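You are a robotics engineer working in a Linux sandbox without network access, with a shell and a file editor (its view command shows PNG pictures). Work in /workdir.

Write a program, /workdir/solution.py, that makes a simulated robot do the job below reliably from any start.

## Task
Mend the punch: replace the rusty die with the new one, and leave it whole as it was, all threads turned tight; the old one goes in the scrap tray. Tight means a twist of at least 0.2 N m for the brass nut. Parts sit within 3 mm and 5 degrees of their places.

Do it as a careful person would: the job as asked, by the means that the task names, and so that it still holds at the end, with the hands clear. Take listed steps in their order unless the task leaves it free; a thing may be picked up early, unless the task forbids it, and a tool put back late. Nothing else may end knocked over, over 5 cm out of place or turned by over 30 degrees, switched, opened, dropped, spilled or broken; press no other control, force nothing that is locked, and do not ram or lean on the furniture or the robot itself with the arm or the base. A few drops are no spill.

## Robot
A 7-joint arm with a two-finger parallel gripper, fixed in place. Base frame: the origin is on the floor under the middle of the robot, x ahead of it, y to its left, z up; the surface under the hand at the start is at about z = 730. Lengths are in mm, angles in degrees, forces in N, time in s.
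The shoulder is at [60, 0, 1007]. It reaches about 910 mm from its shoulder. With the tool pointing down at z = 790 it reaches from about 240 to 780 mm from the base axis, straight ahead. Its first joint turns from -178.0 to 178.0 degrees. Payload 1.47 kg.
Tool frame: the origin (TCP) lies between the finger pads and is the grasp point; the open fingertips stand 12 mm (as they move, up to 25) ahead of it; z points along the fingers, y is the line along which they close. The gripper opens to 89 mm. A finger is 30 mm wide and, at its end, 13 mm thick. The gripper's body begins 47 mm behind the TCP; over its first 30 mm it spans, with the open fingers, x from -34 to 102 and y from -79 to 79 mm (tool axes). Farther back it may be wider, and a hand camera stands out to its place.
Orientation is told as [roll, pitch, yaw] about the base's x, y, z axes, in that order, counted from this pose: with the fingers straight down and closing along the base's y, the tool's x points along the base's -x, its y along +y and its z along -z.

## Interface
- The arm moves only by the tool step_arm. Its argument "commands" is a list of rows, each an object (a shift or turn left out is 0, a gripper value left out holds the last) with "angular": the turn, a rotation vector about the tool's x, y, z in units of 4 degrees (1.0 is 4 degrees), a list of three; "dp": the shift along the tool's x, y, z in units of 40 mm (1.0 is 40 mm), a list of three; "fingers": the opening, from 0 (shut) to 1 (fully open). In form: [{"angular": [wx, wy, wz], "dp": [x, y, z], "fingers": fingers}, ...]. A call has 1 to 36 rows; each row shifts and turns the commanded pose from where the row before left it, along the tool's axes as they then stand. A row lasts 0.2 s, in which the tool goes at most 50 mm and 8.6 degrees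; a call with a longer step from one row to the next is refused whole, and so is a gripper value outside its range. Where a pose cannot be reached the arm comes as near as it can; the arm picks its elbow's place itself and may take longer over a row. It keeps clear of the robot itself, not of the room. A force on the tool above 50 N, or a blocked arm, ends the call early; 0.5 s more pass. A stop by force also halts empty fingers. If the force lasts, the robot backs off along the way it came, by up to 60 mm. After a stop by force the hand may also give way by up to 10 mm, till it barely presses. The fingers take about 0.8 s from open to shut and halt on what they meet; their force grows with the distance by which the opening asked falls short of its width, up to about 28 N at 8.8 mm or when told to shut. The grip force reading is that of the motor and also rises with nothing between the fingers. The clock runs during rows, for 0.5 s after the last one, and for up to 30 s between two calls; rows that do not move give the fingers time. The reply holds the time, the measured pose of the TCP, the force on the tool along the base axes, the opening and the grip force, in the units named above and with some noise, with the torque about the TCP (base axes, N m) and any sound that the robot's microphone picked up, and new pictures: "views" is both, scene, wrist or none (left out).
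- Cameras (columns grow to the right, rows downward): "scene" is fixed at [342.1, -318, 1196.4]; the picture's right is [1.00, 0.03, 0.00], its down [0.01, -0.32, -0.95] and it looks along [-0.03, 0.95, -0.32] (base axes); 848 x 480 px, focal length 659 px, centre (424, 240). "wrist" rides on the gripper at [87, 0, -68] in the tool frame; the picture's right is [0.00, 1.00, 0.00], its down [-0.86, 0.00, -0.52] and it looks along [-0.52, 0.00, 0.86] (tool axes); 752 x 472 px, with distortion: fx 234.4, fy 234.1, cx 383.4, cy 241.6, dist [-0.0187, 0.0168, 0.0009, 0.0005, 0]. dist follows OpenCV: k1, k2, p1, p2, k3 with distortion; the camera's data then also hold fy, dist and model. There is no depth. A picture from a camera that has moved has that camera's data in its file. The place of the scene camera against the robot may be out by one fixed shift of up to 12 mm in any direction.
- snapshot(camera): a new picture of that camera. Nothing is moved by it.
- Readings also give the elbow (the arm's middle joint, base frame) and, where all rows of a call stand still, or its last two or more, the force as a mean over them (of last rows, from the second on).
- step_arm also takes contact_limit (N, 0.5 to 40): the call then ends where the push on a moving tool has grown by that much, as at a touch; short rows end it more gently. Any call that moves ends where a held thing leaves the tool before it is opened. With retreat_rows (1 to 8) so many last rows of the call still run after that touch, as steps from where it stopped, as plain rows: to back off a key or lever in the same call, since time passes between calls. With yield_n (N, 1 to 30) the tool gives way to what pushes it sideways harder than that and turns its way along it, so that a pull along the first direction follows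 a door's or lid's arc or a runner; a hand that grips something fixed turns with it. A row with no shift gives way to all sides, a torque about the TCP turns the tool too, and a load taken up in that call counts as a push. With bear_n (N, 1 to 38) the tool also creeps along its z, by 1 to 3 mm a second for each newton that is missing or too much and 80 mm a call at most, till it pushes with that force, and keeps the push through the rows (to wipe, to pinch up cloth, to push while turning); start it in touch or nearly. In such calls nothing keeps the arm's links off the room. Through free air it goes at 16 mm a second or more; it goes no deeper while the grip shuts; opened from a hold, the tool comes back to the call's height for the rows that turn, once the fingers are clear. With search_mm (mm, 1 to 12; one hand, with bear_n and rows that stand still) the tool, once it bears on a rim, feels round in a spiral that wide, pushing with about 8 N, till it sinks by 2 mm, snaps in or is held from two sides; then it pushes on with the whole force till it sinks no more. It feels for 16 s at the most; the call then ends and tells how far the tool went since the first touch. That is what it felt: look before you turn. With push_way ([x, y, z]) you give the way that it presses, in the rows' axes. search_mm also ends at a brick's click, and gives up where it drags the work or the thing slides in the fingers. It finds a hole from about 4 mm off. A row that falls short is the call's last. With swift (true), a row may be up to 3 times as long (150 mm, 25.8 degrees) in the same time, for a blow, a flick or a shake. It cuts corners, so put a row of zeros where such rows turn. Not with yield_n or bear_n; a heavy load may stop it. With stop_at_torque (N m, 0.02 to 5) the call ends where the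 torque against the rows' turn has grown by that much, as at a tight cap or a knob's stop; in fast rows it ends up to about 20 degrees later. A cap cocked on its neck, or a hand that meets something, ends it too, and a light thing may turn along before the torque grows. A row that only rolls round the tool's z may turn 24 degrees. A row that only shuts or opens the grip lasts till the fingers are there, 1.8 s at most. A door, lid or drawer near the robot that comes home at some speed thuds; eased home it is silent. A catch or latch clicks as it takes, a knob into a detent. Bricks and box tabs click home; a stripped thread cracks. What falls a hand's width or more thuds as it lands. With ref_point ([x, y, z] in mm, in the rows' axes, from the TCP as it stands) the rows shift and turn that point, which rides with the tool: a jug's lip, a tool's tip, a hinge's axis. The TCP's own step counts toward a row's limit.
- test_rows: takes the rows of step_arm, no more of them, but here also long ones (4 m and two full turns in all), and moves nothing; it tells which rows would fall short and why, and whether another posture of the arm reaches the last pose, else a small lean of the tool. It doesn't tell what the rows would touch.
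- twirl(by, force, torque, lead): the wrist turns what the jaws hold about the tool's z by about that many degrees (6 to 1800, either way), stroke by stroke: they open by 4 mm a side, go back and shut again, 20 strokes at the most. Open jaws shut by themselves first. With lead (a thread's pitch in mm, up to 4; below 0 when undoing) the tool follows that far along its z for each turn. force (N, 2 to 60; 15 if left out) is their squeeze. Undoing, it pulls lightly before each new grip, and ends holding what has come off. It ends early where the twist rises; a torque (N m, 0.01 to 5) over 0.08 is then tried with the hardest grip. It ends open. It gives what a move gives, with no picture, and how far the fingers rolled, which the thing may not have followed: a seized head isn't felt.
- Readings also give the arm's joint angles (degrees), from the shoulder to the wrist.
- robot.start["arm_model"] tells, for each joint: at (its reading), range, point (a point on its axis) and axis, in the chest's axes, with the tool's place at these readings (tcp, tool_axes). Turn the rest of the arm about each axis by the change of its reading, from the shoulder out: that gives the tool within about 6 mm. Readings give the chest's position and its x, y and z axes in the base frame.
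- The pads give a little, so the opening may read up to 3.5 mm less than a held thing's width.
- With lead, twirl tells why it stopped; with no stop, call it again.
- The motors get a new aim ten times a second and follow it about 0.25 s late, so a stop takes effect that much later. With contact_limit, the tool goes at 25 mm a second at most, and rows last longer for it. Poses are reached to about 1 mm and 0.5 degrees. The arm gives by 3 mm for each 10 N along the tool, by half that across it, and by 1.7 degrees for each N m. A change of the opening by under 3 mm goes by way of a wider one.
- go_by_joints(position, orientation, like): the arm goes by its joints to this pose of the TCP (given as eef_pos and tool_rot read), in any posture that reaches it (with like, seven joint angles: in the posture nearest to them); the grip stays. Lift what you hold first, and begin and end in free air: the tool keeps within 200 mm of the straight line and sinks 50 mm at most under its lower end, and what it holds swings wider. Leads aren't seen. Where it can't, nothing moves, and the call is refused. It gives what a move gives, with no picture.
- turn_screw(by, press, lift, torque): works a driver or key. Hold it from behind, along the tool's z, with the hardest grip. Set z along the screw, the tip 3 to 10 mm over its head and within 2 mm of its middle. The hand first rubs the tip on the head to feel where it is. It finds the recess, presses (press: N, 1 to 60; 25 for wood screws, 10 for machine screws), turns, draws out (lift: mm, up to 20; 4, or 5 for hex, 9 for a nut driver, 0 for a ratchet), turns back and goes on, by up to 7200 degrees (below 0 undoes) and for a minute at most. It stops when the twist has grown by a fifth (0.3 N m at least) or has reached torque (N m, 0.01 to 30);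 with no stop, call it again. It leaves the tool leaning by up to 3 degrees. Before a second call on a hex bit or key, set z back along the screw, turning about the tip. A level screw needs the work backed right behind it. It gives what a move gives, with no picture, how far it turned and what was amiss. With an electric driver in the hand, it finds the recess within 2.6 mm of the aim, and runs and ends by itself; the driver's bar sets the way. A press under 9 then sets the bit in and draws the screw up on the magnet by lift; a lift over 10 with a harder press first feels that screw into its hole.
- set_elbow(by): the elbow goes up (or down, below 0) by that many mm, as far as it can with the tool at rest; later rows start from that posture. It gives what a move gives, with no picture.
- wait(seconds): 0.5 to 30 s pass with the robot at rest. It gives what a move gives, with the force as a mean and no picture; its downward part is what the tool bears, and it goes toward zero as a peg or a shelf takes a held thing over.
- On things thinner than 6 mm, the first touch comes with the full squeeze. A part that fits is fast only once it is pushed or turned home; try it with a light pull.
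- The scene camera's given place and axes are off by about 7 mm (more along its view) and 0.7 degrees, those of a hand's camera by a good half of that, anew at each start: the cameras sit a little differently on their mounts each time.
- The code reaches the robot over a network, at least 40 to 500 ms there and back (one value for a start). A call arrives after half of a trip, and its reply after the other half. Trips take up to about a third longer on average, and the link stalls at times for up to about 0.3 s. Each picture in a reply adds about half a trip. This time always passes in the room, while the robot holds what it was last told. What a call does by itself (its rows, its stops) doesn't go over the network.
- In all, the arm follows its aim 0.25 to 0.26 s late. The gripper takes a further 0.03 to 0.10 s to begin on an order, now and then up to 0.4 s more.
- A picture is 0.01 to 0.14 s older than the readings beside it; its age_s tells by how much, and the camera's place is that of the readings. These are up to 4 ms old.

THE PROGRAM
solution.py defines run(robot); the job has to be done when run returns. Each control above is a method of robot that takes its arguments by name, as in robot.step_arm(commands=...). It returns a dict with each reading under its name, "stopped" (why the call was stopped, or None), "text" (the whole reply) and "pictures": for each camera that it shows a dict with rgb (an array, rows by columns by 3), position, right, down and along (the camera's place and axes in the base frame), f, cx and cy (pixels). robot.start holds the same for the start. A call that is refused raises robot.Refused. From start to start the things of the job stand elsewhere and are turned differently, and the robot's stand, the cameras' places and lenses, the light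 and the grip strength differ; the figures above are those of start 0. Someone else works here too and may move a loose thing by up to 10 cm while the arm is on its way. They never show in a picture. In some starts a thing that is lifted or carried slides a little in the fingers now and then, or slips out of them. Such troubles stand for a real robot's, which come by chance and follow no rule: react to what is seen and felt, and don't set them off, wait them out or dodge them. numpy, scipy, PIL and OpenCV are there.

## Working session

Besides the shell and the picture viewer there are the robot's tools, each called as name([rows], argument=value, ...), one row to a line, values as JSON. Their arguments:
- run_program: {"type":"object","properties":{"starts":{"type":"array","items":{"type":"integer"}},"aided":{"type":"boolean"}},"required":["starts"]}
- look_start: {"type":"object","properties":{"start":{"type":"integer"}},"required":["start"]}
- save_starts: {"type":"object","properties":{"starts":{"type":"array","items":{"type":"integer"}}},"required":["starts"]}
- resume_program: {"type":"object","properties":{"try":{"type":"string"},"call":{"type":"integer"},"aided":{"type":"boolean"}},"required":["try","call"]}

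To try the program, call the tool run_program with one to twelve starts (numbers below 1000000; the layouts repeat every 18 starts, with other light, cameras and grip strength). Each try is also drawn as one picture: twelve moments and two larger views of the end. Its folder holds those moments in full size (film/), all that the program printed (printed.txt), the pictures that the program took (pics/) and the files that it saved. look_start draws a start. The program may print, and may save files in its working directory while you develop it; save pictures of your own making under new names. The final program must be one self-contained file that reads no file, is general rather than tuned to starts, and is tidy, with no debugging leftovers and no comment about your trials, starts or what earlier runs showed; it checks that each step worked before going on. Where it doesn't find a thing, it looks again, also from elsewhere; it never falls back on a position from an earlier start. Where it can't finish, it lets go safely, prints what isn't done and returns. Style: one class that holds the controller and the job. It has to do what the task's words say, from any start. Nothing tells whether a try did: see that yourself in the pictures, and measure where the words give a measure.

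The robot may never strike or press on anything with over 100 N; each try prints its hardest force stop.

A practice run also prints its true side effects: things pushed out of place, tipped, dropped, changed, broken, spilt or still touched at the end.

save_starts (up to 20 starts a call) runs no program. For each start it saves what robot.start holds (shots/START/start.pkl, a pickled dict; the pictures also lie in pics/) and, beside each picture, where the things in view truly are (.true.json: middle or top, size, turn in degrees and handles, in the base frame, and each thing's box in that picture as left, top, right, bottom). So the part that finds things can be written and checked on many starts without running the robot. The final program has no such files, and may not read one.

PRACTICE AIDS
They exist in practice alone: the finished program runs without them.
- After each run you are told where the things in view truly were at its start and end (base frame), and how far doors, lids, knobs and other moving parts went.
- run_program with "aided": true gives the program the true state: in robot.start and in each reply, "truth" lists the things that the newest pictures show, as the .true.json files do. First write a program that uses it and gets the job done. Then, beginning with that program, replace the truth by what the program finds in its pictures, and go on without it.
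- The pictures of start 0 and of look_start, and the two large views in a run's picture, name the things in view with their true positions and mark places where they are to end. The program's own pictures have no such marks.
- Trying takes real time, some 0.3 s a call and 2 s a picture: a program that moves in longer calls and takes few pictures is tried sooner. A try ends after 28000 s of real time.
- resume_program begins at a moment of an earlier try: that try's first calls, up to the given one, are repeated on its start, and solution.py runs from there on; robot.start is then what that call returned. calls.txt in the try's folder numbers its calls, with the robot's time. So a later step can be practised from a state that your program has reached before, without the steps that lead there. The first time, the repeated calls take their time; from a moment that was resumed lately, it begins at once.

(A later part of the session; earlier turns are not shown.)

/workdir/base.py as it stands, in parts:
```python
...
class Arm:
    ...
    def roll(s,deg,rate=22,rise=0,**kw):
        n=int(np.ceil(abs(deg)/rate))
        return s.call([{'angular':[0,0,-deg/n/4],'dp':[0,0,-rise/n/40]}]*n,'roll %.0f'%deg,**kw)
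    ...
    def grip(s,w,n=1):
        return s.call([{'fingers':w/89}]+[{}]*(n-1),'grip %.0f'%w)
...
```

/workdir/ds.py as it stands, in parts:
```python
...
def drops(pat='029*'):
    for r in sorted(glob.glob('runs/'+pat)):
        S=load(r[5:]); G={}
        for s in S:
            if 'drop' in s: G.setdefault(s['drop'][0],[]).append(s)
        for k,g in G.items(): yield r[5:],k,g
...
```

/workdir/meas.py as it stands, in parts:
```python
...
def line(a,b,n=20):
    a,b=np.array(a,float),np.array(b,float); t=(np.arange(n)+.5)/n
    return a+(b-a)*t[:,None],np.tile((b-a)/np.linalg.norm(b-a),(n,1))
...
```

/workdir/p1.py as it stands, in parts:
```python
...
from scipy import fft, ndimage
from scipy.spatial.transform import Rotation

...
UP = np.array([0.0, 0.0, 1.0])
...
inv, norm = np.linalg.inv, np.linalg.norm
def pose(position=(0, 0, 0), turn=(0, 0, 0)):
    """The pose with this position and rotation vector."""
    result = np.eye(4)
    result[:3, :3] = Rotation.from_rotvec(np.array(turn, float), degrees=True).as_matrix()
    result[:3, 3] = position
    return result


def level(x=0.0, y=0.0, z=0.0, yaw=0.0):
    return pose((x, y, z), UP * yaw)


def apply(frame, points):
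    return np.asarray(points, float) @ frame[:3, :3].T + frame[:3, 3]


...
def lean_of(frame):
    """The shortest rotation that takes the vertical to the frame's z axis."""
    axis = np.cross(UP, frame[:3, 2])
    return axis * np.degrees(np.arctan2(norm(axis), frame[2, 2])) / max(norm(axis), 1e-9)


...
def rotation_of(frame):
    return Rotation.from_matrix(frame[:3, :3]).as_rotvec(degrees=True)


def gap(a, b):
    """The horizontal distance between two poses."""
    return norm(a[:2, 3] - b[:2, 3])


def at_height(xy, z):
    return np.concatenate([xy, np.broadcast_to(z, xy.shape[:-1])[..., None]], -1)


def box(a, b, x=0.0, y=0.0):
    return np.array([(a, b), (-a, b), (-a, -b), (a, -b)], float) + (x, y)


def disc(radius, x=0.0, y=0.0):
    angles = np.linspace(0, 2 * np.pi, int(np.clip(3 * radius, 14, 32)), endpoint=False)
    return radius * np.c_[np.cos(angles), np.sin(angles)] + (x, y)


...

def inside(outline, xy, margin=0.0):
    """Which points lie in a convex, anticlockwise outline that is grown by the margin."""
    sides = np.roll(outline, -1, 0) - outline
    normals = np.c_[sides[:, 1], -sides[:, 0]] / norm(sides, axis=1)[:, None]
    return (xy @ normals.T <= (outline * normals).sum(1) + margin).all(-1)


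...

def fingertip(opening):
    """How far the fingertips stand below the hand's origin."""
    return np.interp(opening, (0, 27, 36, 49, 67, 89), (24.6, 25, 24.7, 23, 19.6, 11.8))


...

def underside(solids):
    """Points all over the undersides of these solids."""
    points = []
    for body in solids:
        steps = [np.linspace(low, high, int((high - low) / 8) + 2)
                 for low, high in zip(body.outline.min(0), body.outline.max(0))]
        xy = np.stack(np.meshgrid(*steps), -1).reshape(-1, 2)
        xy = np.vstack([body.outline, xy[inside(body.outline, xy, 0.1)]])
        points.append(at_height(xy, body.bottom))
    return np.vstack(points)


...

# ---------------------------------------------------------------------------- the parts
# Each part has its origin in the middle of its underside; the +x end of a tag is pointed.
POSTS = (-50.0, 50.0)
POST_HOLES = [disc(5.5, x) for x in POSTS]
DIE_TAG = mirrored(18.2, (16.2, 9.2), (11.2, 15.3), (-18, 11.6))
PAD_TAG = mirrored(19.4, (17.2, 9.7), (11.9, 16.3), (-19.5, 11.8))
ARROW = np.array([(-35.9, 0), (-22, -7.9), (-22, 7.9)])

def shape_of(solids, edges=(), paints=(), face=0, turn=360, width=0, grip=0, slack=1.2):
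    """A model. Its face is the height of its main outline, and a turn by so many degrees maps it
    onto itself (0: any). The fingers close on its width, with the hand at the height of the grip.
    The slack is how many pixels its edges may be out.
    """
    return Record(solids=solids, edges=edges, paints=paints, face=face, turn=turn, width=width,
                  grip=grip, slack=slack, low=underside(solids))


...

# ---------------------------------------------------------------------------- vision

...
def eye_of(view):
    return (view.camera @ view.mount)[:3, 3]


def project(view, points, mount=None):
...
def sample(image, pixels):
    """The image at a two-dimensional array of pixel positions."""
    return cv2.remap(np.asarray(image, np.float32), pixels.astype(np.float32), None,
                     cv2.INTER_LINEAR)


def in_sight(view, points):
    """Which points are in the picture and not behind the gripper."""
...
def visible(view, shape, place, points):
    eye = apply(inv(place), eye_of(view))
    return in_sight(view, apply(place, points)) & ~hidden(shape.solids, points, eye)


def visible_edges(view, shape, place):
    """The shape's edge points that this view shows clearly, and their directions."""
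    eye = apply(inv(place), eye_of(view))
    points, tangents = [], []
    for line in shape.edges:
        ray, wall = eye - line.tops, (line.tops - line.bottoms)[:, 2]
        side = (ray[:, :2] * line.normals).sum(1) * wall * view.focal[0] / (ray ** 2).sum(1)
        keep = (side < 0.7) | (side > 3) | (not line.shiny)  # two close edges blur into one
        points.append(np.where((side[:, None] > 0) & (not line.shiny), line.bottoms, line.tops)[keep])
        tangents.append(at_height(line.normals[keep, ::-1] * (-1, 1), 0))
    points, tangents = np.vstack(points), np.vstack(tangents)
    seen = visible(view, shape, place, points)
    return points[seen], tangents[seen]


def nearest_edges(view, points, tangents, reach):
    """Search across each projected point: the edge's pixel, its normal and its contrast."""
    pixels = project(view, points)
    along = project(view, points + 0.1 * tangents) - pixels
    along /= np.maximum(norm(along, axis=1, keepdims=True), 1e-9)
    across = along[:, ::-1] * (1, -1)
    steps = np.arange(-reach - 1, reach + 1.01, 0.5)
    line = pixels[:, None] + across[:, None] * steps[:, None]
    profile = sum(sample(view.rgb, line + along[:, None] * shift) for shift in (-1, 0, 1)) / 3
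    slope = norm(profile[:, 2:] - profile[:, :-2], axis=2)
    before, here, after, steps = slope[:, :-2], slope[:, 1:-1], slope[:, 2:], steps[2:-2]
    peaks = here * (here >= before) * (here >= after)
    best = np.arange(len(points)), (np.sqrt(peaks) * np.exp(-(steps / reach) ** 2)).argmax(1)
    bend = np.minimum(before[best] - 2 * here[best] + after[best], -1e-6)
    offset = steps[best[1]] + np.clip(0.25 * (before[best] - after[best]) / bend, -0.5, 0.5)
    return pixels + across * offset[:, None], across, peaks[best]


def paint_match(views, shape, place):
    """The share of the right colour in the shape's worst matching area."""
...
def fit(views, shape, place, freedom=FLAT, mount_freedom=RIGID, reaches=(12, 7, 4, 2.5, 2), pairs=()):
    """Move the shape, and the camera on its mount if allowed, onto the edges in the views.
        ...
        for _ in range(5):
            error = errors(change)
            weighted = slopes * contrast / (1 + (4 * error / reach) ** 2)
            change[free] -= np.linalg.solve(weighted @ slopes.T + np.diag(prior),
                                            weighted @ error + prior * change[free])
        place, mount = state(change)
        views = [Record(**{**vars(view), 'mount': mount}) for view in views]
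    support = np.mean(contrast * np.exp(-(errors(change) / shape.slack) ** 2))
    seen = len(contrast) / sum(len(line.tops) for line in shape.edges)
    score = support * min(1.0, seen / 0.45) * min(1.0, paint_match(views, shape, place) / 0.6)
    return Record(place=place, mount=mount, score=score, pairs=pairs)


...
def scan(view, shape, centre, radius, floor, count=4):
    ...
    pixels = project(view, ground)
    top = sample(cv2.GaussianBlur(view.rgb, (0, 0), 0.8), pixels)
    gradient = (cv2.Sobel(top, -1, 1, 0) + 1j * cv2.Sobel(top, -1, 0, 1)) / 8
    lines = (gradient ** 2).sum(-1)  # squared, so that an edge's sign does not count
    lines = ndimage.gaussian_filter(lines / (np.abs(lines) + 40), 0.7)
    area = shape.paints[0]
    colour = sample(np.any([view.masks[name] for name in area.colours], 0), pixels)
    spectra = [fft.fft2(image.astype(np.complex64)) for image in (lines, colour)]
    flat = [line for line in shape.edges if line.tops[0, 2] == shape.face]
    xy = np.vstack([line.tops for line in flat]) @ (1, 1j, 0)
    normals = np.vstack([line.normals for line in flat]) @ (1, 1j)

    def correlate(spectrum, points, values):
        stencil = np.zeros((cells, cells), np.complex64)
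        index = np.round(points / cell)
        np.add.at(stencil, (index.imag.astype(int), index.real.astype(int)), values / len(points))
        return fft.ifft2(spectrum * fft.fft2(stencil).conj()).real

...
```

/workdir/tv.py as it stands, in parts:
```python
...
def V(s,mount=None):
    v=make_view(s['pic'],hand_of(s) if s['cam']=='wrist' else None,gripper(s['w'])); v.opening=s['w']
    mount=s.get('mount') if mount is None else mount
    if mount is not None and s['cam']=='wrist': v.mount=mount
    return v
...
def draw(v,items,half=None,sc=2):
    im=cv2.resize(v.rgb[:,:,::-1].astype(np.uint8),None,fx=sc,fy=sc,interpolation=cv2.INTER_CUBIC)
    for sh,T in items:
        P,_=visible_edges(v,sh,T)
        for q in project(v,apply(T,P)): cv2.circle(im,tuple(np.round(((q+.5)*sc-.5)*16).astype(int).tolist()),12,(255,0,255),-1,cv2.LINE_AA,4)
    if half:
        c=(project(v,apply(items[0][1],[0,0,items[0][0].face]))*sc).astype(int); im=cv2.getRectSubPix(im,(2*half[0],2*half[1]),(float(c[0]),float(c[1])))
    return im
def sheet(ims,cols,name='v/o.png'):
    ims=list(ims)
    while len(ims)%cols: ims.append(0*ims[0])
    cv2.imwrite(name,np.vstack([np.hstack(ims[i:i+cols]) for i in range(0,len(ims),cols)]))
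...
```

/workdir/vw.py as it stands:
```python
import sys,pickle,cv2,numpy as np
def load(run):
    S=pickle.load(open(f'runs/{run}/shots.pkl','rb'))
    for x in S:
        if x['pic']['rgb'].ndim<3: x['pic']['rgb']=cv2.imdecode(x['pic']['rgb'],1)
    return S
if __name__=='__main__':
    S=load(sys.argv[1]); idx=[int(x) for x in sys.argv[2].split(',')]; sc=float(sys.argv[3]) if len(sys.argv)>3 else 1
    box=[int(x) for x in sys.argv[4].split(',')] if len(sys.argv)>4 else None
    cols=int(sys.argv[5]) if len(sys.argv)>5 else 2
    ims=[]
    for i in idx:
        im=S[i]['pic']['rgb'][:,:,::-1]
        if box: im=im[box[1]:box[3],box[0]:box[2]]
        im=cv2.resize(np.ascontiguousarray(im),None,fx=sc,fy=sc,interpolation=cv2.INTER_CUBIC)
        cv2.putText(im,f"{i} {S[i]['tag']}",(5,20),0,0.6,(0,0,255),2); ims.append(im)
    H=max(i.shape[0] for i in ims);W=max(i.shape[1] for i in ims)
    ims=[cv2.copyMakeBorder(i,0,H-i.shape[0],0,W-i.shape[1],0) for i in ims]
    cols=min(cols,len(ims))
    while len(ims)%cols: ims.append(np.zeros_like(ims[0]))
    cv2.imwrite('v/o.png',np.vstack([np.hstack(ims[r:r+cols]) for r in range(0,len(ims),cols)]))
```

run_program(starts=[0], aided=true)

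```text
start 0: the program ran to its end; ended at 181 s after 117 calls; force stops 0; side effects: none; picture: runs/031_start0/film.png
truly, at the start (base frame, mm): die middle [464.0, 469.0, 739.0], turned -152.0 degrees; stripper pad middle [304.0, 431.0, 777.0], turned -45.0 degrees; punch head middle [304.0, 431.0, 795.0], turned -45.0 degrees; brass nut middle [269.0, 467.0, 803.0], turned -45.0 degrees; brass nut middle [339.0, 396.0, 803.0], turned -45.0 degrees; rusty die middle [304.0, 431.0, 761.0], turned -45.0 degrees; scrap tray top [205.0, 686.0, 734.0], turned -45.0 degrees
truly, at the end (base frame, mm): die middle [464.0, 469.0, 739.0], turned -152.0 degrees; stripper pad middle [304.0, 431.0, 777.0], turned -45.0 degrees; punch head middle [304.0, 431.0, 795.0], turned -45.0 degrees; rusty die middle [304.0, 431.0, 761.0], turned -45.0 degrees; scrap tray top [205.0, 686.0, 734.0], turned -45.0 degrees; leaflet middle [579.0, 583.0, 863.0], turned -47.0 degrees
26 0 0 z 25.1 tips 0.1 rest 30.1 F [-1.  -1.3  3. ] arm [-2.  1.  1.]
26 0 15 z 28.2 tips 0.1 rest 27.7 F [0.7 0.3 0.2] arm [15.  1.  5.]
26 0 30 z 29.4 tips 0.2 rest 23.6 F [-0.4  0.4  0.4] arm [-22.  14. -17.]
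26 0 50 z 27.7 tips 0.0 rest 15.5 F [-0.5 -0.4  0.9] arm [2. 7. 4.]
26 0 65 z 24.2 tips -0.0 rest 8.0 F [ 0.1  0.4 -0.2] arm [12. 26.  5.]
26 0 72 z 26.7 tips 4.6 rest 8.9 F [ 0.7 -0.8  0.1] arm [  2.   0. -20.]
26 0 78 z 37.1 tips 17.2 rest 13.2 F [ 0.6 -0.3 -0.1] arm [-60.  45. -39.]
26 0 -15 z 30.2 tips 2.1 rest 29.8 F [-0.1  0.9 -0.3] arm [ 3. 30.  3.]
26 0 -30 z 63.5 tips 34.3 rest 57.1 F [-0.3  0.3  0. ] arm [-12.  20. -50.]
26 0 -38 z 72.5 tips 43.1 rest 58.8 F [1.9 0.6 0.9] arm [-41.  -5.   6.]
26 20 0 z 31.0 tips -1.1 rest 21.0 F [-0.6 -0.2  0.6] arm [9. 3. 3.]
26 35 0 z 33.4 tips -1.4 rest 12.7 F [-0.3  0.5  1.1] arm [-5. 23.  1.]
26 45 0 z 33.8 tips -1.5 rest 6.9 F [-0.6  1.   0.6] arm [ 9.  7. 21.]
50 0 0 z 22.9 tips 0.1 rest 30.1 F [-1.2 -0.3  2.9] arm [-2. 13.  6.]
50 0 70 z 23.3 tips 1.2 rest 6.8 F [0.4 0.1 0. ] arm [-24.   0. -41.]
50 30 0 z 36.8 tips -1.4 rest 15.6 F [-0.6  1.1  0.8] arm [-17.   8. -22.]
50 45 0 z 40.5 tips -1.8 rest 6.7 F [0.6 0.3 0.5] arm [  8. -24.  34.]
50 25 50 z 37.9 tips -1.3 rest 5.0 F [-0.2  0.   0.1] arm [ 100.  -89. -120.]
50 25 -20 z 44.5 tips 4.8 rest 19.3 F [ 0.5 -0.8  0.7] arm [ 2.  0. -2.]
64 0 0 z 20.1 tips -0.2 rest 29.8 F [-0.7 -1.2  1.9] arm [15. 18.  2.]
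64 0 70 z 32.4 tips 10.9 rest 15.8 F [-1.  -0.4 -0.2] arm [ -2.   4. -23.]
64 30 0 z 38.0 tips -1.4 rest 15.6 F [-0.2  0.4  1. ] arm [-15. -18.  -8.]
The punch has its new die, and the rusty one is in the scrap tray.
```

```bash
cd /workdir && cut -c1-220 runs/031_start0/printed.txt
```

```text
26 0 0 z 25.1 tips 0.1 rest 30.1 F [-1.  -1.3  3. ] arm [-2.  1.  1.]
26 0 15 z 28.2 tips 0.1 rest 27.7 F [0.7 0.3 0.2] arm [15.  1.  5.]
26 0 30 z 29.4 tips 0.2 rest 23.6 F [-0.4  0.4  0.4] arm [-22.  14. -17.]
26 0 50 z 27.7 tips 0.0 rest 15.5 F [-0.5 -0.4  0.9] arm [2. 7. 4.]
26 0 65 z 24.2 tips -0.0 rest 8.0 F [ 0.1  0.4 -0.2] arm [12. 26.  5.]
26 0 72 z 26.7 tips 4.6 rest 8.9 F [ 0.7 -0.8  0.1] arm [  2.   0. -20.]
26 0 78 z 37.1 tips 17.2 rest 13.2 F [ 0.6 -0.3 -0.1] arm [-60.  45. -39.]
26 0 -15 z 30.2 tips 2.1 rest 29.8 F [-0.1  0.9 -0.3] arm [ 3. 30.  3.]
26 0 -30 z 63.5 tips 34.3 rest 57.1 F [-0.3  0.3  0. ] arm [-12.  20. -50.]
26 0 -38 z 72.5 tips 43.1 rest 58.8 F [1.9 0.6 0.9] arm [-41.  -5.   6.]
26 20 0 z 31.0 tips -1.1 rest 21.0 F [-0.6 -0.2  0.6] arm [9. 3. 3.]
26 35 0 z 33.4 tips -1.4 rest 12.7 F [-0.3  0.5  1.1] arm [-5. 23.  1.]
26 45 0 z 33.8 tips -1.5 rest 6.9 F [-0.6  1.   0.6] arm [ 9.  7. 21.]
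50 0 0 z 22.9 tips 0.1 rest 30.1 F [-1.2 -0.3  2.9] arm [-2. 13.  6.]
50 0 70 z 23.3 tips 1.2 rest 6.8 F [0.4 0.1 0. ] arm [-24.   0. -41.]
50 30 0 z 36.8 tips -1.4 rest 15.6 F [-0.6  1.1  0.8] arm [-17.   8. -22.]
50 45 0 z 40.5 tips -1.8 rest 6.7 F [0.6 0.3 0.5] arm [  8. -24.  34.]
50 25 50 z 37.9 tips -1.3 rest 5.0 F [-0.2  0.   0.1] arm [ 100.  -89. -120.]
50 25 -20 z 44.5 tips 4.8 rest 19.3 F [ 0.5 -0.8  0.7] arm [ 2.  0. -2.]
64 0 0 z 20.1 tips -0.2 rest 29.8 F [-0.7 -1.2  1.9] arm [15. 18.  2.]
64 0 70 z 32.4 tips 10.9 rest 15.8 F [-1.  -0.4 -0.2] arm [ -2.   4. -23.]
64 30 0 z 38.0 tips -1.4 rest 15.6 F [-0.2  0.4  1. ] arm [-15. -18.  -8.]
The punch has its new die, and the rusty one is in the scrap tray.
```

```bash
cd /workdir && python - <<'EOF'
s=open('p1.py').read()
def rep(a,b,cnt=1):
    global s
    assert s.count(a)>=1,a
    s=s.replace(a,b) if cnt==0 else s.replace(a,b,cnt)
def between(a,b,new):
    global s
    i=s.index(a); j=s.index(b,i); s=s[:i]+new+s[j:]

between('def inside(','def fingertip(','''def walls(outline):
    """The outward normals of the sides of a convex, anticlockwise outline."""
    sides = np.roll(outline, -1, 0) - outline
    return np.c_[sides[:, 1], -sides[:, 0]] / norm(sides, axis=1)[:, None]


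def inside(outline, xy, margin=0.0):
    """Which points lie in an outline that is grown by the margin."""
    normals = walls(outline)
    return (xy @ normals.T <= (outline * normals).sum(1) + margin).all(-1)


def shadow(points):
    """The convex outline around these points, seen from above."""
    return points[ConvexHull(points[:, :2]).vertices, :2]


def rim(outline, corner=2.0, spacing=1.8):
    """Evenly spread points on an outline, short of its corners, and their outward normals."""
    points, normals = [], []
    for a, b, normal in zip(outline, np.roll(outline, -1, 0), walls(outline)):
        length = norm(b - a)
        skip = min(corner, length / 4)
        count = int(np.clip((length - 2 * skip) / spacing, 1, 40))
        steps = skip + (np.arange(count) + 0.5) / count * (length - 2 * skip)
        points.append(a + steps[:, None] * (b - a) / length)
        normals.append(np.tile(normal, (count, 1)))
    return np.vstack(points), np.vstack(normals)


def filling(outline, holes, spacing, margin=0.0):
    """Evenly spread points in an outline, that far from its sides and from the holes."""
    steps = [np.linspace(low, high, 2 * int((high - low) / spacing + 1) + 1)[1::2]
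             for low, high in zip(outline.min(0), outline.max(0))]
    xy = np.stack(np.meshgrid(*steps), -1).reshape(-1, 2)
    keep = inside(outline, xy, -margin)
    for hole in holes:
        keep &= ~inside(hole, xy, margin)
    return xy[keep]


def solid(outline, bottom, top, *holes):
    return Record(outline=outline, bottom=bottom, top=top, holes=holes,
                  corners=np.vstack([at_height(outline, bottom), at_height(outline, top)]))


def edge(outline, top, bottom=None, corner=2.0):
    """Lines to look for: the edges of a prism or, with no bottom, a figure on a face.

    Each row holds a point, the normals of the two faces that meet there, and the wall's height.
    """
    bottom = top if bottom is None else bottom
    xy, normals = rim(outline, corner)
    normals, sides = at_height(normals, 0), at_height(walls(outline), 0)
    groups = [(at_height(xy, z), np.tile(way * UP, (len(xy), 1)), normals, [top - bottom] * len(xy))
              for z, way in ((top, 1), (bottom, -1))]
    groups += [(at_height(outline, z), sides, np.roll(sides, 1, 0), [0] * len(outline))
               for z in np.arange(bottom + corner, top - corner, 2)]
    return np.vstack([np.column_stack(group) for group in groups])


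def paint(colours, z, outline, *holes):
    """An area that shows one of these colours."""
    xy = filling(outline, holes, max(1.5, np.ptp(outline, axis=0).min() / 25), 1.5)
    return Record(colours=colours.split(), points=at_height(xy, z))


def skin(solids, spacing):
    """Patches all over these solids: their middles, and their normals scaled by their areas."""
    points, areas = [], []
    for body in solids:
        xy = filling(body.outline, body.holes, spacing)
        area = ConvexHull(body.outline).volume - sum(ConvexHull(hole).volume for hole in body.holes)
        for z, way in ((body.top, 1), (body.bottom, -1)):
            points.append(at_height(xy, z))
            areas.append(np.tile(UP * way * area / len(xy), (len(xy), 1)))
        xy, normals = rim(body.outline[::len(body.outline) // 12 or 1], 0, spacing)
        heights = np.linspace(body.bottom, body.top, 5)[1::2]
        area = ConvexHull(body.outline).area * (body.top - body.bottom) / len(heights)
        points += [at_height(xy, z) for z in heights]
        areas += [at_height(normals, 0) * area / len(xy) for z in heights]
    points, areas = np.vstack(points), np.vstack(areas)
    probes = points + areas / norm(areas, axis=1)[:, None]
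    buried = np.any([inside(body.outline, probes[:, :2]) & (body.bottom < probes[:, 2])
                     & (probes[:, 2] < body.top) for body in solids], 0)
    return Record(points=points[~buried], areas=areas[~buried])


def hull(solids):
    """Points on the corners of these solids, and all over their tops and undersides."""
    points = []
    for body in solids:
        xy = np.vstack([body.outline, rim(body.outline, 0, 7)[0], filling(body.outline, (), 12)])
        points += [at_height(xy, body.bottom), at_height(xy, body.top)]
    return np.vstack(points)


def hidden(solids, points, eye):
    """Which points the solids hide from the eye."""
    result, rays = np.zeros(len(points), bool), eye - points
    for body in solids:
        sides = walls(body.outline)
        normals = np.vstack([at_height(sides, 0), UP, -UP])
        offsets = np.r_[(body.outline * sides).sum(1), body.top, -body.bottom] - 0.15
        rates = rays @ normals.T + 1e-9
        crossings = (offsets - points @ normals.T) / rates
        ends = np.where(rates < 0, crossings, 0).max(1), np.where(rates > 0, crossings, 1).min(1)
        hit = ends[0] < ends[1]
        for hole in body.holes:
            hit &= ~np.all([inside(hole, (points + end[:, None] * rays)[:, :2], 0.15) for end in ends], 0)
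        result |= hit
    return result


''')
between('def underside(','# ---------------------------------------------------------------------------- the parts','''def hand_hull(opening):
    """Points on the fingertips, and points on the rest of the hand, its camera and the wrist."""
    tip, middle = -fingertip(opening), opening / 2 + 6.5
    tips = [solid(box(15, 6.5, 0, side * middle), tip, tip + 15) for side in (1, -1)]
    links = [solid(box(20, 14, 0, side * (middle + 9)), tip + 30, 25) for side in (1, -1)]
    body = [solid(box(68, 79, -34), 47, 77), solid(box(12, 40, -108), 75, 100),
            solid(disc(57), 88, 150), solid(disc(60), 200, 280)]
    return hull(tips), hull(links + body)


''')
between('\ndef shape_of(','# ---------------------------------------------------------------------------- vision','''def shape_of(solids, edges=(), marks=(), paints=(), colours='', shiny=False, face=0, turn=360,
             width=0, grip=0, slack=1.2):
    """A model: its solids, their edges, the figures on their faces and their painted areas.

    Its face is the height of its main outline, and a turn by so many degrees maps it onto itself
    (0: any). The fingers close on its width, with the hand at the height of the grip. The slack
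    is how many pixels its edges may be out.
    """
    points = hull(solids)
    lines = np.vstack([np.zeros((0, 10)), *edges, *marks])
    return Record(solids=solids, lines=lines, paints=paints, colours=colours.split(), shiny=shiny,
                  outer=np.arange(len(lines)) < sum(map(len, edges)), face=face, turn=turn,
                  width=width, grip=grip, slack=slack, hull=points,
                  middle=(points.min(0) + points.max(0)) / 2, size=np.ptp(points, axis=0))


PUNCH = shape_of(
    [solid(box(95, 50), 0, 6), solid(box(72, 36), 6, 22), solid(box(65, 26), 22, 66),
     solid(disc(15), 78, 88), solid(box(19, 10, 0, -42), 6, 22),
     *[solid(disc(13.1, x), 71, 80.5) for x in POSTS]],
    [edge(box(95, 50), 6, 0), *[edge(disc(13.1, x), 81, 71) for x in POSTS]],
    [edge(disc(4.1, x), 80.5) for x in POSTS],
    [paint('green', 6, box(95, 50), box(72, 60)), paint('red', 66, ARROW),
     *[paint('brass', 81, disc(13, x), disc(4, x)) for x in POSTS]],
    face=6)
BASE = shape_of(
    [solid(box(95, 50), 0, 12), solid(box(72, 36), 6, 22), solid(box(37, 32), 22, 30, box(21, 30)),
     *[solid(disc(4, x), 22, 80) for x in POSTS]], colours='green steel')
NUT = shape_of(
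    [solid(disc(13.1), 5, 15), solid(disc(8), 0, 5)],
    [edge(disc(13.1), 15, 5)], [edge(disc(4.15), 15), edge(disc(4.15), 0), edge(disc(8), 0)],
    [paint('brass', 15, disc(13.1), disc(4.2)), paint('brass', 5, disc(13.1), disc(8))],
    'brass', face=15, turn=0, width=26.4, grip=27.5)
HEAD = shape_of(
    [solid(box(64, 22), 11, 23), solid(box(18, 15), 0, 11), solid(disc(8), 23, 36),
     solid(disc(15), 36, 45)],
    [edge(box(64, 22), 23, 11)],
    [edge(ARROW, 23), edge(DIE_TAG, 0), *[edge(hole, z) for hole in POST_HOLES for z in (11, 23)]],
    [paint('steel', 23, box(64, 22), ARROW, *POST_HOLES), paint('red', 23, ARROW),
     paint('steel', 23, -ARROW), paint('steel', 11, box(64, 22), *POST_HOLES)],
    'steel', True, face=23, width=44, grip=36)
PAD = shape_of(
    [solid(box(64, 25), 0, 14, PAD_TAG)],
    [edge(box(64, 25), 14, 0)], [edge(outline, 14) for outline in (PAD_TAG, *POST_HOLES)],
    [paint('red', 14, box(64, 25), PAD_TAG, *POST_HOLES)],
    'red', face=14, width=50, grip=25.5)
NEW_DIE, RUSTY_DIE = (shape_of(
    [solid(box(30, 25), 0, 18, DIE_TAG)], [edge(box(30, 25), 18, 0)], [edge(DIE_TAG, 18, corner=1)],
    [paint(colours, 18, box(30, 25), DIE_TAG)],
    colours.split()[0], colours != 'rust', face=18, width=50, grip=27) for colours in ('steel wood', 'rust'))
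TRAY = shape_of(
    [solid(box(64.3, 54.3), 0, 30, box(60, 50)), solid(box(60, 50), 0, 4)],
    [edge(box(64.3, 54.3), 30, 0, corner=15)], [],
    [paint('blue', 30, box(64, 54), box(45, 35))],
    'blue', face=30, turn=180, slack=2.5)

''')
between('def visible_edges(','def nearest_edges(','''def visible_edges(view, shape, place):
    """The shape's edge points that this view shows clearly, and their directions.

    A matt part is seen by its silhouette. A shiny one is seen by the faces that look up,
    for its other faces mirror the bench.
    """
    points, first, second, wall = np.split(shape.lines, (3, 6, 9), axis=1)
    rays = apply(inv(place), eye_of(view)) - points
    facing = np.array([(rays * normals).sum(1) for normals in (first, second)])
    keep = (facing[0] > 0) != (facing[1] > 0)
    if shape.shiny:
        bright = (facing > 0) & (np.array([first, second]) @ place[2, :3] > 0.5)
        side = facing[1] * wall[:, 0] * view.focal[0] / (rays ** 2).sum(1)
        apart = (side < 0.7) | (side > 3)  # two close edges blur into one
        keep = np.where(shape.outer, bright[0] & apart | bright[1], keep)
    keep[keep] = visible(view, shape, place, points[keep])
    tangents = np.cross(first[keep], second[keep])
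    return points[keep], tangents / norm(tangents, axis=1, keepdims=True)


def face_lines(shape):
    """The edge points of the shape's main face, and their outward normals."""
    lines = shape.lines[(shape.lines[:, 2] == shape.face) & (shape.lines[:, 5] > 0)]
    return lines[:, :2], lines[:, 6:8]


''')
rep("seen = len(contrast) / sum(len(line.tops) for line in shape.edges)","seen = len(contrast) / len(face_lines(shape)[0])")
between("    flat = [line for line in shape.edges","\n    def correlate","    xy, normals = (array @ (1, 1j) for array in face_lines(shape))\n")
rep("from scipy.spatial.transform","from scipy.spatial import ConvexHull\nfrom scipy.spatial.transform")
open('p1.py','w').write(s)
EOF
cat > t8.py <<'EOF'
# regression: old and new model on the saved approach/hold pictures
import glob,pickle,re,time
import p1_v028 as O, p1 as N
from tv import V,load,ps,np,inv,norm,level,rotation_of
KEY={'die':'NEW_DIE','stripper pad':'PAD','punch head':'HEAD','brass nut':'NUT','rusty die':'RUSTY_DIE','scrap tray':'TRAY'}
R={}
for r in sorted(glob.glob('runs/028*'))[::2]:
    for s in load(r[5:]):
        v=V(s)
        if 'survey' in s['tag']: todo=[]
        elif 'inspect.look' in s['tag'] and 'approach' not in s['tag'] and 'tray' not in s['tag']: todo=[('PUNCH',s['punch'])]
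        else: todo=[(KEY[t['name']],level(*t['centre'][:2],t['foot_top_z'][0],t['yaw'])) for t in s['truth'] if t['name'] in KEY and 'centre' in t and 'foot_top_z' in t and not t.get('tilt') and norm(np.array(t['centre'][:2])-s['eef_pos'][:2])<12 and s['eef_pos'][2]-t['centre'][2]<110]
        for k,T in todo:
            if k=='TRAY': T[2,3]=730
            t0=time.time(); a=O.fit([v],getattr(O,k),T); t1=time.time(); b=N.fit([v],getattr(N,k),T); t2=time.time()
            if max(a.score,b.score)>.5: R.setdefault(k,[]).append((a.score,b.score,N.gap(a.place,b.place),norm(rotation_of(inv(a.place)@b.place)),t1-t0,t2-t1))
for k,x in R.items():
    x=np.array(x); print(k,len(x),'mean',x.mean(0).round(3),'min',x.min(0)[:2].round(2),'max gap/rot',x.max(0)[2:4].round(2),'worst drop',(x[:,1]-x[:,0]).min().round(2))
EOF
python t8.py
```

```text
NUT 26 mean [0.935 0.925 0.018 0.    0.068 0.044] min [0.8  0.79] max gap/rot [0.06 0.  ] worst drop -0.04
HEAD 27 mean [0.82  0.822 0.006 0.004 0.124 0.079] min [0.7 0.7] max gap/rot [0.07 0.04] worst drop -0.0
PAD 30 mean [0.82  0.823 0.043 0.021 0.084 0.057] min [0.49 0.52] max gap/rot [0.15 0.31] worst drop -0.01
RUSTY_DIE 26 mean [0.892 0.87  0.131 0.059 0.077 0.053] min [0.72 0.73] max gap/rot [0.35 0.2 ] worst drop -0.11
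TRAY 28 mean [0.905 0.907 0.011 0.025 0.086 0.053] min [0.71 0.74] max gap/rot [0.03 0.21] worst drop -0.01
NEW_DIE 18 mean [0.85  0.855 0.013 0.047 0.075 0.051] min [0.64 0.72] max gap/rot [0.11 0.78] worst drop -0.0
PUNCH 5 mean [0.929 0.917 0.011 0.008 0.164 0.084] min [0.91 0.9 ] max gap/rot [0.03 0.02] worst drop -0.02
```

```bash
cd /workdir && cat >> p1.py <<'EOF'

def colour_map(view, shape, ground, wanted, things):
    """How much each point of the ground plane speaks for the shape covering it in this view."""
    eye, pixels = eye_of(view), project(view, ground)
    match = sample(np.any([view.masks[name] for name in shape.colours], 0), pixels)
    votes = 2 * match - 1
    cell = ground[1, 1, 0] - ground[0, 0, 0]
    for thing in things:
        covered = np.zeros(votes.shape, np.uint8)
        for body in thing.shape.solids:
            rays = apply(thing.place, body.corners) - eye
            xy = eye + rays * (ground[0, 0, 2] - eye[2]) / np.minimum(rays[:, 2:], -10) - ground[0, 0]
            cv2.fillConvexPoly(covered, (shadow(xy) / cell).round().astype(np.int32), 1)
        covered = ndimage.binary_dilation(covered)
        alike = set(thing.shape.colours) & set(shape.colours)
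        votes[covered] = np.clip(votes[covered], -0.4, 0.1 if alike else 1)
    votes = np.where(wanted, votes, np.minimum(votes, 0)) * in_sight(view, ground)
    return Record(votes=cv2.GaussianBlur(votes.astype(np.float32), (0, 0), 0.8), cell=cell,
                  corner=ground[0, 0].astype(np.float32), eye=eye.astype(np.float32))


def votes_at(chart, points):
    rays = points - chart.eye
    xy = chart.eye[:2] + rays[..., :2] * (chart.corner[2] - chart.eye[2]) / np.minimum(rays[..., 2:], -10)
    return sample(chart.votes, (xy - chart.corner[:2]) / chart.cell)


def likely_poses(charts, shape, centre, radius, count=8):
    """Poses, of any tilt, in which the shape covers most of its colour and least of any other."""
    random, floor = np.random.default_rng(0), charts[0].corner[2]
    patches = skin(shape.solids, np.clip(shape.size.max() / 7, 5, 9))
    points, areas = np.float32(patches.points - shape.middle), np.float32(patches.areas)
    corners = np.vstack([body.corners for body in shape.solids]) - shape.middle
    sizes = norm(areas, axis=1)

    def rate(middles, turns):
        """The votes for each pose; poses that sink into the ground are first raised."""
        axes = turns.as_matrix().astype(np.float32)
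        middles[:, 2] = np.maximum(middles[:, 2], floor - (axes[:, 2] @ corners.T).min(1))
        spots = np.float32(middles[:, None]) + points @ axes.transpose(0, 2, 1)
        normals, total = areas @ axes.transpose(0, 2, 1), 0
        for chart in charts:
            sight = np.float32(chart.eye - middles)
            sight /= norm(sight, axis=1, keepdims=True)
            shown = np.maximum(normals @ sight[..., None], 0)[..., 0]
            votes = votes_at(chart, spots)
            if shape.shiny:
                upward = 2 * shown * normals[..., 2] / sizes ** 2 - sight[:, 2:]
                votes *= np.clip(0.5 + 2 * upward, 0, 1)
            total += (shown * votes).sum(1)
        return total

    steps = np.arange(-radius, radius, 5)
    seeds = np.stack(np.meshgrid(steps + centre[0], steps + centre[1], floor + np.arange(5, 110, 5)), -1)
    seeds = np.float32(seeds).reshape(len(steps), -1, 3)
    weights = np.maximum(sum(votes_at(chart, seeds) for chart in charts) - 1, 0).ravel().astype(float) ** 3
    if not weights.any():
        return []
    number = 12000
    resting = Rotation.from_rotvec(random.uniform(0, 2 * np.pi, (number // 2, 1)) * UP)
    resting *= Rotation.create_group('O')[random.integers(24, size=number // 2)]
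    turns = Rotation.concatenate([resting, Rotation.from_quat(random.normal(size=(number // 2, 4)))])
    middles = random.choice(seeds.reshape(-1, 3), number, p=weights / weights.sum()).astype(float)
    middles -= turns.apply(random.choice(points, number))
    rating = rate(middles, turns)
    for stage, (keep, spread) in enumerate(((600, 1), (200, 0.7), (100, 0.4), (50, 0.2))):
        best = np.argsort(-rating)[:keep]
        middles, turns, rating = middles[best], turns[best], rating[best]
        for _ in range(20 + 10 * stage):
            steps = random.normal(size=(keep, 6)) * (random.random((keep, 6)) < 0.5) * spread
            trial = middles + 6 * steps[:, :3], Rotation.from_rotvec(0.25 * steps[:, 3:]) * turns
            new = rate(*trial)
            better = new > rating
            middles[better], turns[better], rating[better] = trial[0][better], trial[1][better], new[better]
    poses = []
    for k in np.argsort(-rating):
        found = pose(middles[k], turns[k].as_rotvec(degrees=True)) @ pose(-shape.middle)
        if all(norm(found[:3, 3] - other[:3, 3]) > 8 or abs(found[:3, 2] @ other[:3, 2]) < 0.95 for other in poses):
            poses.append(found)
    return poses[:count]


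FREE = (6, 6, 6, 12, 12, 12)


def fit_any_pose(views, shape, places, floor):
    """The best of the fits from these guesses, each also tried turned round and upside down."""
    best = Record(place=None, score=0.0)
    for place in places:
        for turn in ((0, 0, 0), (180, 0, 0), (0, 180, 0), (0, 0, 180))[:4 if shape.turn else 2]:
            guess = place @ pose(shape.middle, turn) @ pose(-shape.middle)
            found = fit(views, shape, guess, FREE, reaches=(9, 5, 3, 2))
            found.score -= 0.05 * max(floor - 2 - apply(found.place, shape.hull)[:, 2].min(), 0)
            best = max(best, found, key=lambda match: match.score)
    return best

EOF
cat > t9.py <<'EOF'
import time,sys
from ds import *
SH={'nut':NUT,'pad':PAD,'head':HEAD,'new die':NEW_DIE,'rusty die':RUSTY_DIE,'punch':BASE,'scrap tray':TRAY}
def setup(g):
    n,name,t,known,wood=g[0]['drop']; P=g[0]['punch']
    things=[Record(shape=SH[a],place=b) for a,b in known if b is not None]
    w=ndimage.binary_dilation(ndimage.binary_fill_holes(ndimage.binary_closing(wood,iterations=3)),iterations=4)
    c=np.array(g[0]['eef_pos']); steps=np.arange(-450,450,2.0)
    ground=at_height(np.stack(np.meshgrid(steps,steps),-1)+c[:2],730.)
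    cells=np.clip((apply(inv(P),ground)[...,:2]/4+140).round().astype(int),0,279)
    return name,t,things,ground,w[cells[...,0],cells[...,1]],c
def err(sh,T,t):
    tilt=norm(lean_of(T)); d=abs(tilt-t['tilt'])
    if sh not in(NUT,HEAD): d=min(d,abs(180-tilt-t['tilt']))
    return norm(apply(T,sh.middle)-t['centre']),d
if __name__=='__main__':
  ims=[]
  for r,k,g in drops():
    if len(sys.argv)>1 and not any(a in r+'/%d '%k+g[0]['drop'][1] for a in sys.argv[1:]): continue
    name,t,things,ground,w,c=setup(g); sh=SH[name]
    if t['centre'][2]<700: continue
    vs=[V(s) for s in g]; t0=time.time()
    ch=[colour_map(v,sh,ground,w,things) for v in vs]; t1=time.time()
    A=likely_poses(ch[:3],sh,c,300,3); t2=time.time()
    B=likely_poses(ch,sh,np.array(t['centre'])+10,70,3); t3=time.time()
    f=fit_any_pose(vs[3:],sh,B,730); t4=time.time()
    print(r[-3:],k,name,np.round(apply(inv(g[0]['punch']),t['centre'])).tolist(),t['tilt'],'| far',[tuple(np.round(err(sh,T,t)).tolist()) for T in A],'| near',[tuple(np.round(err(sh,T,t)).tolist()) for T in B],'| fit',f.place is not None and np.round(err(sh,f.place,t),1).tolist(),'%.2f'%f.score,'| %.1f %.1f %.1f %.1f'%(t1-t0,t2-t1,t3-t2,t4-t3),flush=True)
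EOF
(OMP_NUM_THREADS=1 OPENBLAS_NUM_THREADS=1 python t9.py nut > o1.txt 2>&1 &) ; OMP_NUM_THREADS=1 OPENBLAS_NUM_THREADS=1 timeout 550 python t9.py head 'new die'; cat o1.txt
```

```text
120 19 new die [215.0, 29.0, 30.0] 90 | far [(4.0, 4.0), (4.0, 6.0), (6.0, 11.0)] | near [(4.0, 3.0), (4.0, 2.0), (8.0, 13.0)] | fit [7.3, 0.4] 0.65 | 2.1 2.0 3.2 1.4
121 19 new die [-157.0, 207.0, 9.0] 0 | far [(3.0, 2.0), (4.0, 3.0), (11.0, 7.0)] | near [(3.0, 3.0), (2.0, 1.0), (17.0, 57.0)] | fit [1.1, 0.4] 0.85 | 1.8 1.7 2.9 1.3
121 26 head [-258.0, -56.0, 22.0] 90 | far [(2.0, 2.0), (9.0, 27.0), (3.0, 18.0)] | near [(2.0, 1.0), (7.0, 20.0), (3.0, 21.0)] | fit [3.0, 29.7] 0.23 | 1.8 4.8 8.8 2.2
122 22 new die [-153.0, 129.0, 9.0] 180 | far [(3.0, 5.0), (4.0, 5.0), (11.0, 15.0)] | near [(3.0, 4.0), (3.0, 4.0)] | fit [0.6, 0.5] 0.94 | 1.7 1.9 3.0 0.8
122 29 head [247.0, 46.0, 22.0] 180 | far [(5.0, 166.0)] | near [(5.0, 168.0)] | fit [0.5, 0.6] 0.86 | 1.6 3.8 7.5 0.9
123 19 new die [-213.0, 18.0, 15.0] 15 | far [(1.0, 9.0), (5.0, 7.0), (15.0, 16.0)] | near [(1.0, 5.0), (1.0, 5.0)] | fit [0.6, 0.7] 0.91 | 1.5 1.5 3.1 1.1
123 26 head [-154.0, 63.0, 22.0] 0 | far [(4.0, 4.0)] | near [(3.0, 3.0)] | fit [0.1, 0.3] 0.91 | 2.0 5.6 9.6 1.0
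124 19 new die [239.0, 41.0, 9.0] 0 | far [(5.0, 11.0), (6.0, 11.0)] | near [(3.0, 6.0), (3.0, 6.0)] | fit [0.8, 0.3] 0.93 | 2.0 1.7 3.0 1.2
124 26 head [168.0, 58.0, 23.0] 3 | far [(3.0, 1.0), (7.0, 3.0)] | near [(2.0, 2.0)] | fit [0.2, 0.1] 0.92 | 1.9 4.8 9.0 0.9
126 19 new die [158.0, -59.0, 9.0] 180 | far [(4.0, 6.0), (4.0, 6.0)] | near [(1.0, 2.0), (2.0, 3.0)] | fit [0.5, 0.5] 0.92 | 1.9 2.0 3.0 1.0
126 26 head [15.0, 181.0, 22.0] 0 | far [(6.0, 53.0), (6.0, 15.0), (14.0, 48.0)] | near [(5.0, 52.0), (5.0, 14.0), (13.0, 53.0)] | fit [0.1, 0.3] 0.89 | 2.1 4.6 8.9 2.9
127 19 new die [126.0, -145.0, 9.0] 0 | far [(3.0, 4.0), (3.0, 6.0), (11.0, 18.0)] | near [(2.0, 3.0), (2.0, 1.0)] | fit [1.2, 0.6] 0.93 | 2.0 2.1 3.2 1.1
127 26 head [-46.0, 66.0, 22.0] 94 | far [(9.0, 91.0), (9.0, 68.0), (3.0, 10.0)] | near [(13.0, 35.0), (7.0, 20.0), (10.0, 89.0)] | fit [10.3, 69.4] 0.07 | 2.0 5.6 9.0 2.2
128 19 new die [-147.0, 55.0, 18.0] 161 | far [(2.0, 7.0), (3.0, 8.0)] | near [(3.0, 8.0), (2.0, 7.0)] | fit [0.6, 0.4] 0.96 | 1.8 2.0 3.2 1.1
128 26 head [-181.0, 118.0, 28.0] 28 | far [(3.0, 5.0)] | near [(3.0, 8.0)] | fit [5.4, 123.5] 0.33 | 1.9 4.8 8.0 0.9
130 23 new die [219.0, -55.0, 9.0] 180 | far [(138.0, 28.0), (133.0, 28.0), (138.0, 22.0)] | near [(135.0, 19.0), (134.0, 17.0), (138.0, 34.0)] | fit [131.0, 21.3] 0.08 | 1.8 2.0 3.2 1.5
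130 30 head [-139.0, 39.0, 23.0] 1 | far [(3.0, 10.0)] | near [(3.0, 7.0)] | fit [0.9, 0.2] 0.90 | 1.8 5.0 8.8 1.2
131 19 new die [158.0, 19.0, 9.0] 180 | far [(3.0, 4.0), (3.0, 4.0)] | near [(2.0, 3.0), (2.0, 3.0)] | fit [0.5, 0.3] 0.93 | 1.9 2.0 3.1 0.9
131 26 head [-86.0, 83.0, 22.0] 180 | far [(5.0, 171.0), (10.0, 171.0)] | near [(5.0, 170.0)] | fit [0.5, 0.3] 0.89 | 1.8 4.7 8.4 0.7
132 19 new die [-281.0, 97.0, 13.0] 0 | far [(1.0, 6.0), (1.0, 6.0)] | near [(1.0, 5.0), (1.0, 5.0)] | fit [0.9, 0.4] 0.97 | 1.9 1.8 3.0 1.0
132 26 head [75.0, -109.0, 22.0] 180 | far [(7.0, 161.0), (10.0, 163.0)] | near [(4.0, 174.0)] | fit [0.5, 0.6] 0.89 | 2.0 4.5 7.2 0.7
120 6 nut [-314.0, 10.0, 7.0] 0 | far [(4.0, 164.0), (4.0, 165.0), (6.0, 152.0)] | near [(5.0, 161.0)] | fit [0.5, 1.0] 0.93 | 2.0 1.9 3.0 0.2
120 12 nut [-153.0, -57.0, 7.0] 180 | far [(1.0, 1.0), (5.0, 133.0), (4.0, 135.0)] | near [(1.0, 180.0)] | fit [0.5, 0.5] 0.71 | 1.8 1.8 2.9 0.2
121 6 nut [-110.0, 21.0, 7.0] 0 | far [(6.0, 155.0), (4.0, 32.0), (6.0, 154.0)] | near [(6.0, 155.0)] | fit [1.2, 6.5] 0.85 | 1.6 1.8 3.1 0.3
121 12 nut [121.0, -2.0, 14.0] 90 | far [(123.0, 42.0), (122.0, 32.0)] | near [(1.0, 2.0)] | fit [0.7, 0.4] 0.85 | 2.0 1.9 3.0 0.2
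122 6 nut [-48.0, 210.0, 7.0] 0 | far [(252.0, 57.0), (254.0, 128.0)] | near [(3.0, 171.0)] | fit [0.8, 0.7] 0.84 | 1.9 1.5 3.0 0.2
122 12 nut [155.0, 30.0, 7.0] 180 | far [(1.0, 1.0), (5.0, 23.0), (4.0, 135.0)] | near [(1.0, 0.0)] | fit [0.7, 1.1] 0.70 | 1.7 1.4 2.3 0.2
123 6 nut [-183.0, -14.0, 7.0] 180 | far [(185.0, 122.0), (183.0, 51.0)] | near [(1.0, 0.0)] | fit [0.3, 0.5] 0.70 | 1.7 1.7 2.4 0.2
123 12 nut [-189.0, 7.0, 13.0] 152 | far [(1.0, 4.0), (2.0, 1.0), (1.0, 4.0)] | near [(2.0, 9.0)] | fit [0.7, 4.4] 0.75 | 1.5 1.4 2.6 0.1
124 6 nut [19.0, 100.0, 14.0] 90 | far [(139.0, 34.0), (141.0, 42.0)] | near [(1.0, 3.0), (4.0, 0.0)] | fit [0.7, 1.1] 0.81 | 1.8 1.7 2.4 0.4
124 12 nut [205.0, -6.0, 7.0] 180 | far [(204.0, 120.0), (204.0, 55.0)] | near [(1.0, 0.0)] | fit [0.5, 1.2] 0.67 | 1.9 2.1 3.3 0.2
125 6 nut [-183.0, -15.0, 7.0] 180 | far [(182.0, 120.0), (183.0, 55.0)] | near [(1.0, 180.0)] | fit [0.8, 0.4] 0.71 | 2.1 2.0 3.3 0.2
126 6 nut [133.0, 6.0, 7.0] 180 | far [(2.0, 5.0), (5.0, 136.0)] | near [(1.0, 0.0)] | fit [0.4, 0.6] 0.77 | 2.1 2.0 2.9 0.2
126 12 nut [182.0, 7.0, 7.0] 0 | far [(6.0, 148.0), (4.0, 43.0), (7.0, 146.0)] | near [(5.0, 158.0)] | fit [0.9, 1.3] 0.93 | 2.2 2.0 3.2 0.2
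127 6 nut [-95.0, -77.0, 7.0] 180 | far [(1.0, 3.0)] | near [(1.0, 1.0)] | fit [0.7, 0.5] 0.75 | 2.0 1.6 3.0 0.2
127 12 nut [187.0, 5.0, 7.0] 180 | far [(190.0, 50.0), (2.0, 6.0)] | near [(1.0, 1.0)] | fit [0.6, 0.4] 0.72 | 1.8 1.8 3.0 0.2
128 6 nut [-158.0, 27.0, 7.0] 180 | far [(170.0, 50.0), (169.0, 122.0)] | near [(1.0, 180.0)] | fit [0.3, 0.8] 0.71 | 1.9 2.0 3.4 0.3
128 12 nut [208.0, 21.0, 13.0] 90 | far [(215.0, 39.0)] | near [(1.0, 0.0)] | fit [0.4, 0.5] 0.81 | 1.9 2.0 3.1 0.3
130 6 nut [-146.0, -24.0, 7.0] 180 | far [(146.0, 116.0), (146.0, 57.0)] | near [(1.0, 0.0)] | fit [0.7, 1.0] 0.75 | 1.9 2.0 3.2 0.2
130 12 nut [150.0, 101.0, 7.0] 180 | far [(2.0, 5.0), (6.0, 25.0), (6.0, 129.0)] | near [(2.0, 5.0), (6.0, 119.0), (5.0, 128.0)] | fit [1.0, 2.0] 0.81 | 2.0 2.0 3.3 0.8
131 6 nut [195.0, 8.0, 7.0] 0 | far [(4.0, 42.0), (7.0, 146.0)] | near [(5.0, 157.0), (5.0, 155.0), (4.0, 39.0)] | fit [0.8, 2.1] 0.94 | 2.1 1.9 3.3 0.6
132 6 nut [-92.0, -6.0, 15.0] 0 | far [(5.0, 149.0), (5.0, 134.0), (5.0, 136.0)] | near [(5.0, 155.0), (6.0, 131.0), (6.0, 133.0)] | fit [2.5, 40.7] 0.56 | 2.1 2.2 3.0 0.7
132 12 nut [91.0, 4.0, 15.0] 0 | far [(6.0, 132.0), (5.0, 135.0), (6.0, 141.0)] | near [(6.0, 131.0), (5.0, 132.0), (6.0, 130.0)] | fit [2.8, 38.3] 0.55 | 2.1 1.6 2.9 0.5
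```

```bash
cd /workdir && cat > t10.py <<'EOF'
from t9 import *
ims=[]
for r,k,g in drops():
    if not any(a in r+'/%d '%k for a in sys.argv[1:]): continue
    name,t,things,ground,w,c=setup(g); sh=SH[name]; vs=[V(s) for s in g]
    ch=[colour_map(v,sh,ground,w,things) for v in vs]
    B=likely_poses(ch,sh,np.array(t['centre'])+10,70,3); f=fit_any_pose(vs[3:],sh,B,730)
    print(r,k,err(sh,f.place,t),f.score,paint_match(vs[3:],sh,f.place))
    for v in vs[3:]:
        im=draw(v,[(sh,f.place)],None,1.5); p=project(v,np.array(t['centre'],float))*1.5
        ims.append(cv2.getRectSubPix(im,(300,300),(float(p[0]),float(p[1]))))
    for v in vs[3:]:
        m=np.any([v.masks[n] for n in sh.colours],0); im=np.where(m[...,None],(0,255,0),v.rgb[:,:,::-1]).astype(np.uint8); im=cv2.resize(im,None,fx=1.5,fy=1.5); p=project(v,np.array(t['centre'],float))*1.5
        ims.append(cv2.getRectSubPix(im,(300,300),(float(p[0]),float(p[1]))))
sheet(ims,6)
EOF
python t10.py '120/19 ' '121/26 ' '127/26 ' '128/26 ' '130/23 '
```

```text
029_start120 19 (np.float64(7.275123216642808), np.float64(0.4279274332025409)) 0.653464158681387 1.0
029_start121 26 (np.float64(3.001934108136402), np.float64(29.724956362465043)) 0.22543543735182262 0.3333333333333333
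029_start127 26 (np.float64(10.347327414467985), np.float64(69.43428519745942)) 0.07490262579827958 0.4244031830238727
029_start128 26 (np.float64(5.3842431946554035), np.float64(123.52189205911145)) 0.33028512067366245 0.746658179503501
029_start130 23 (np.float64(131.03857929830278), np.float64(21.306716070307118)) 0.07691268773898934 0.869653767820774
```

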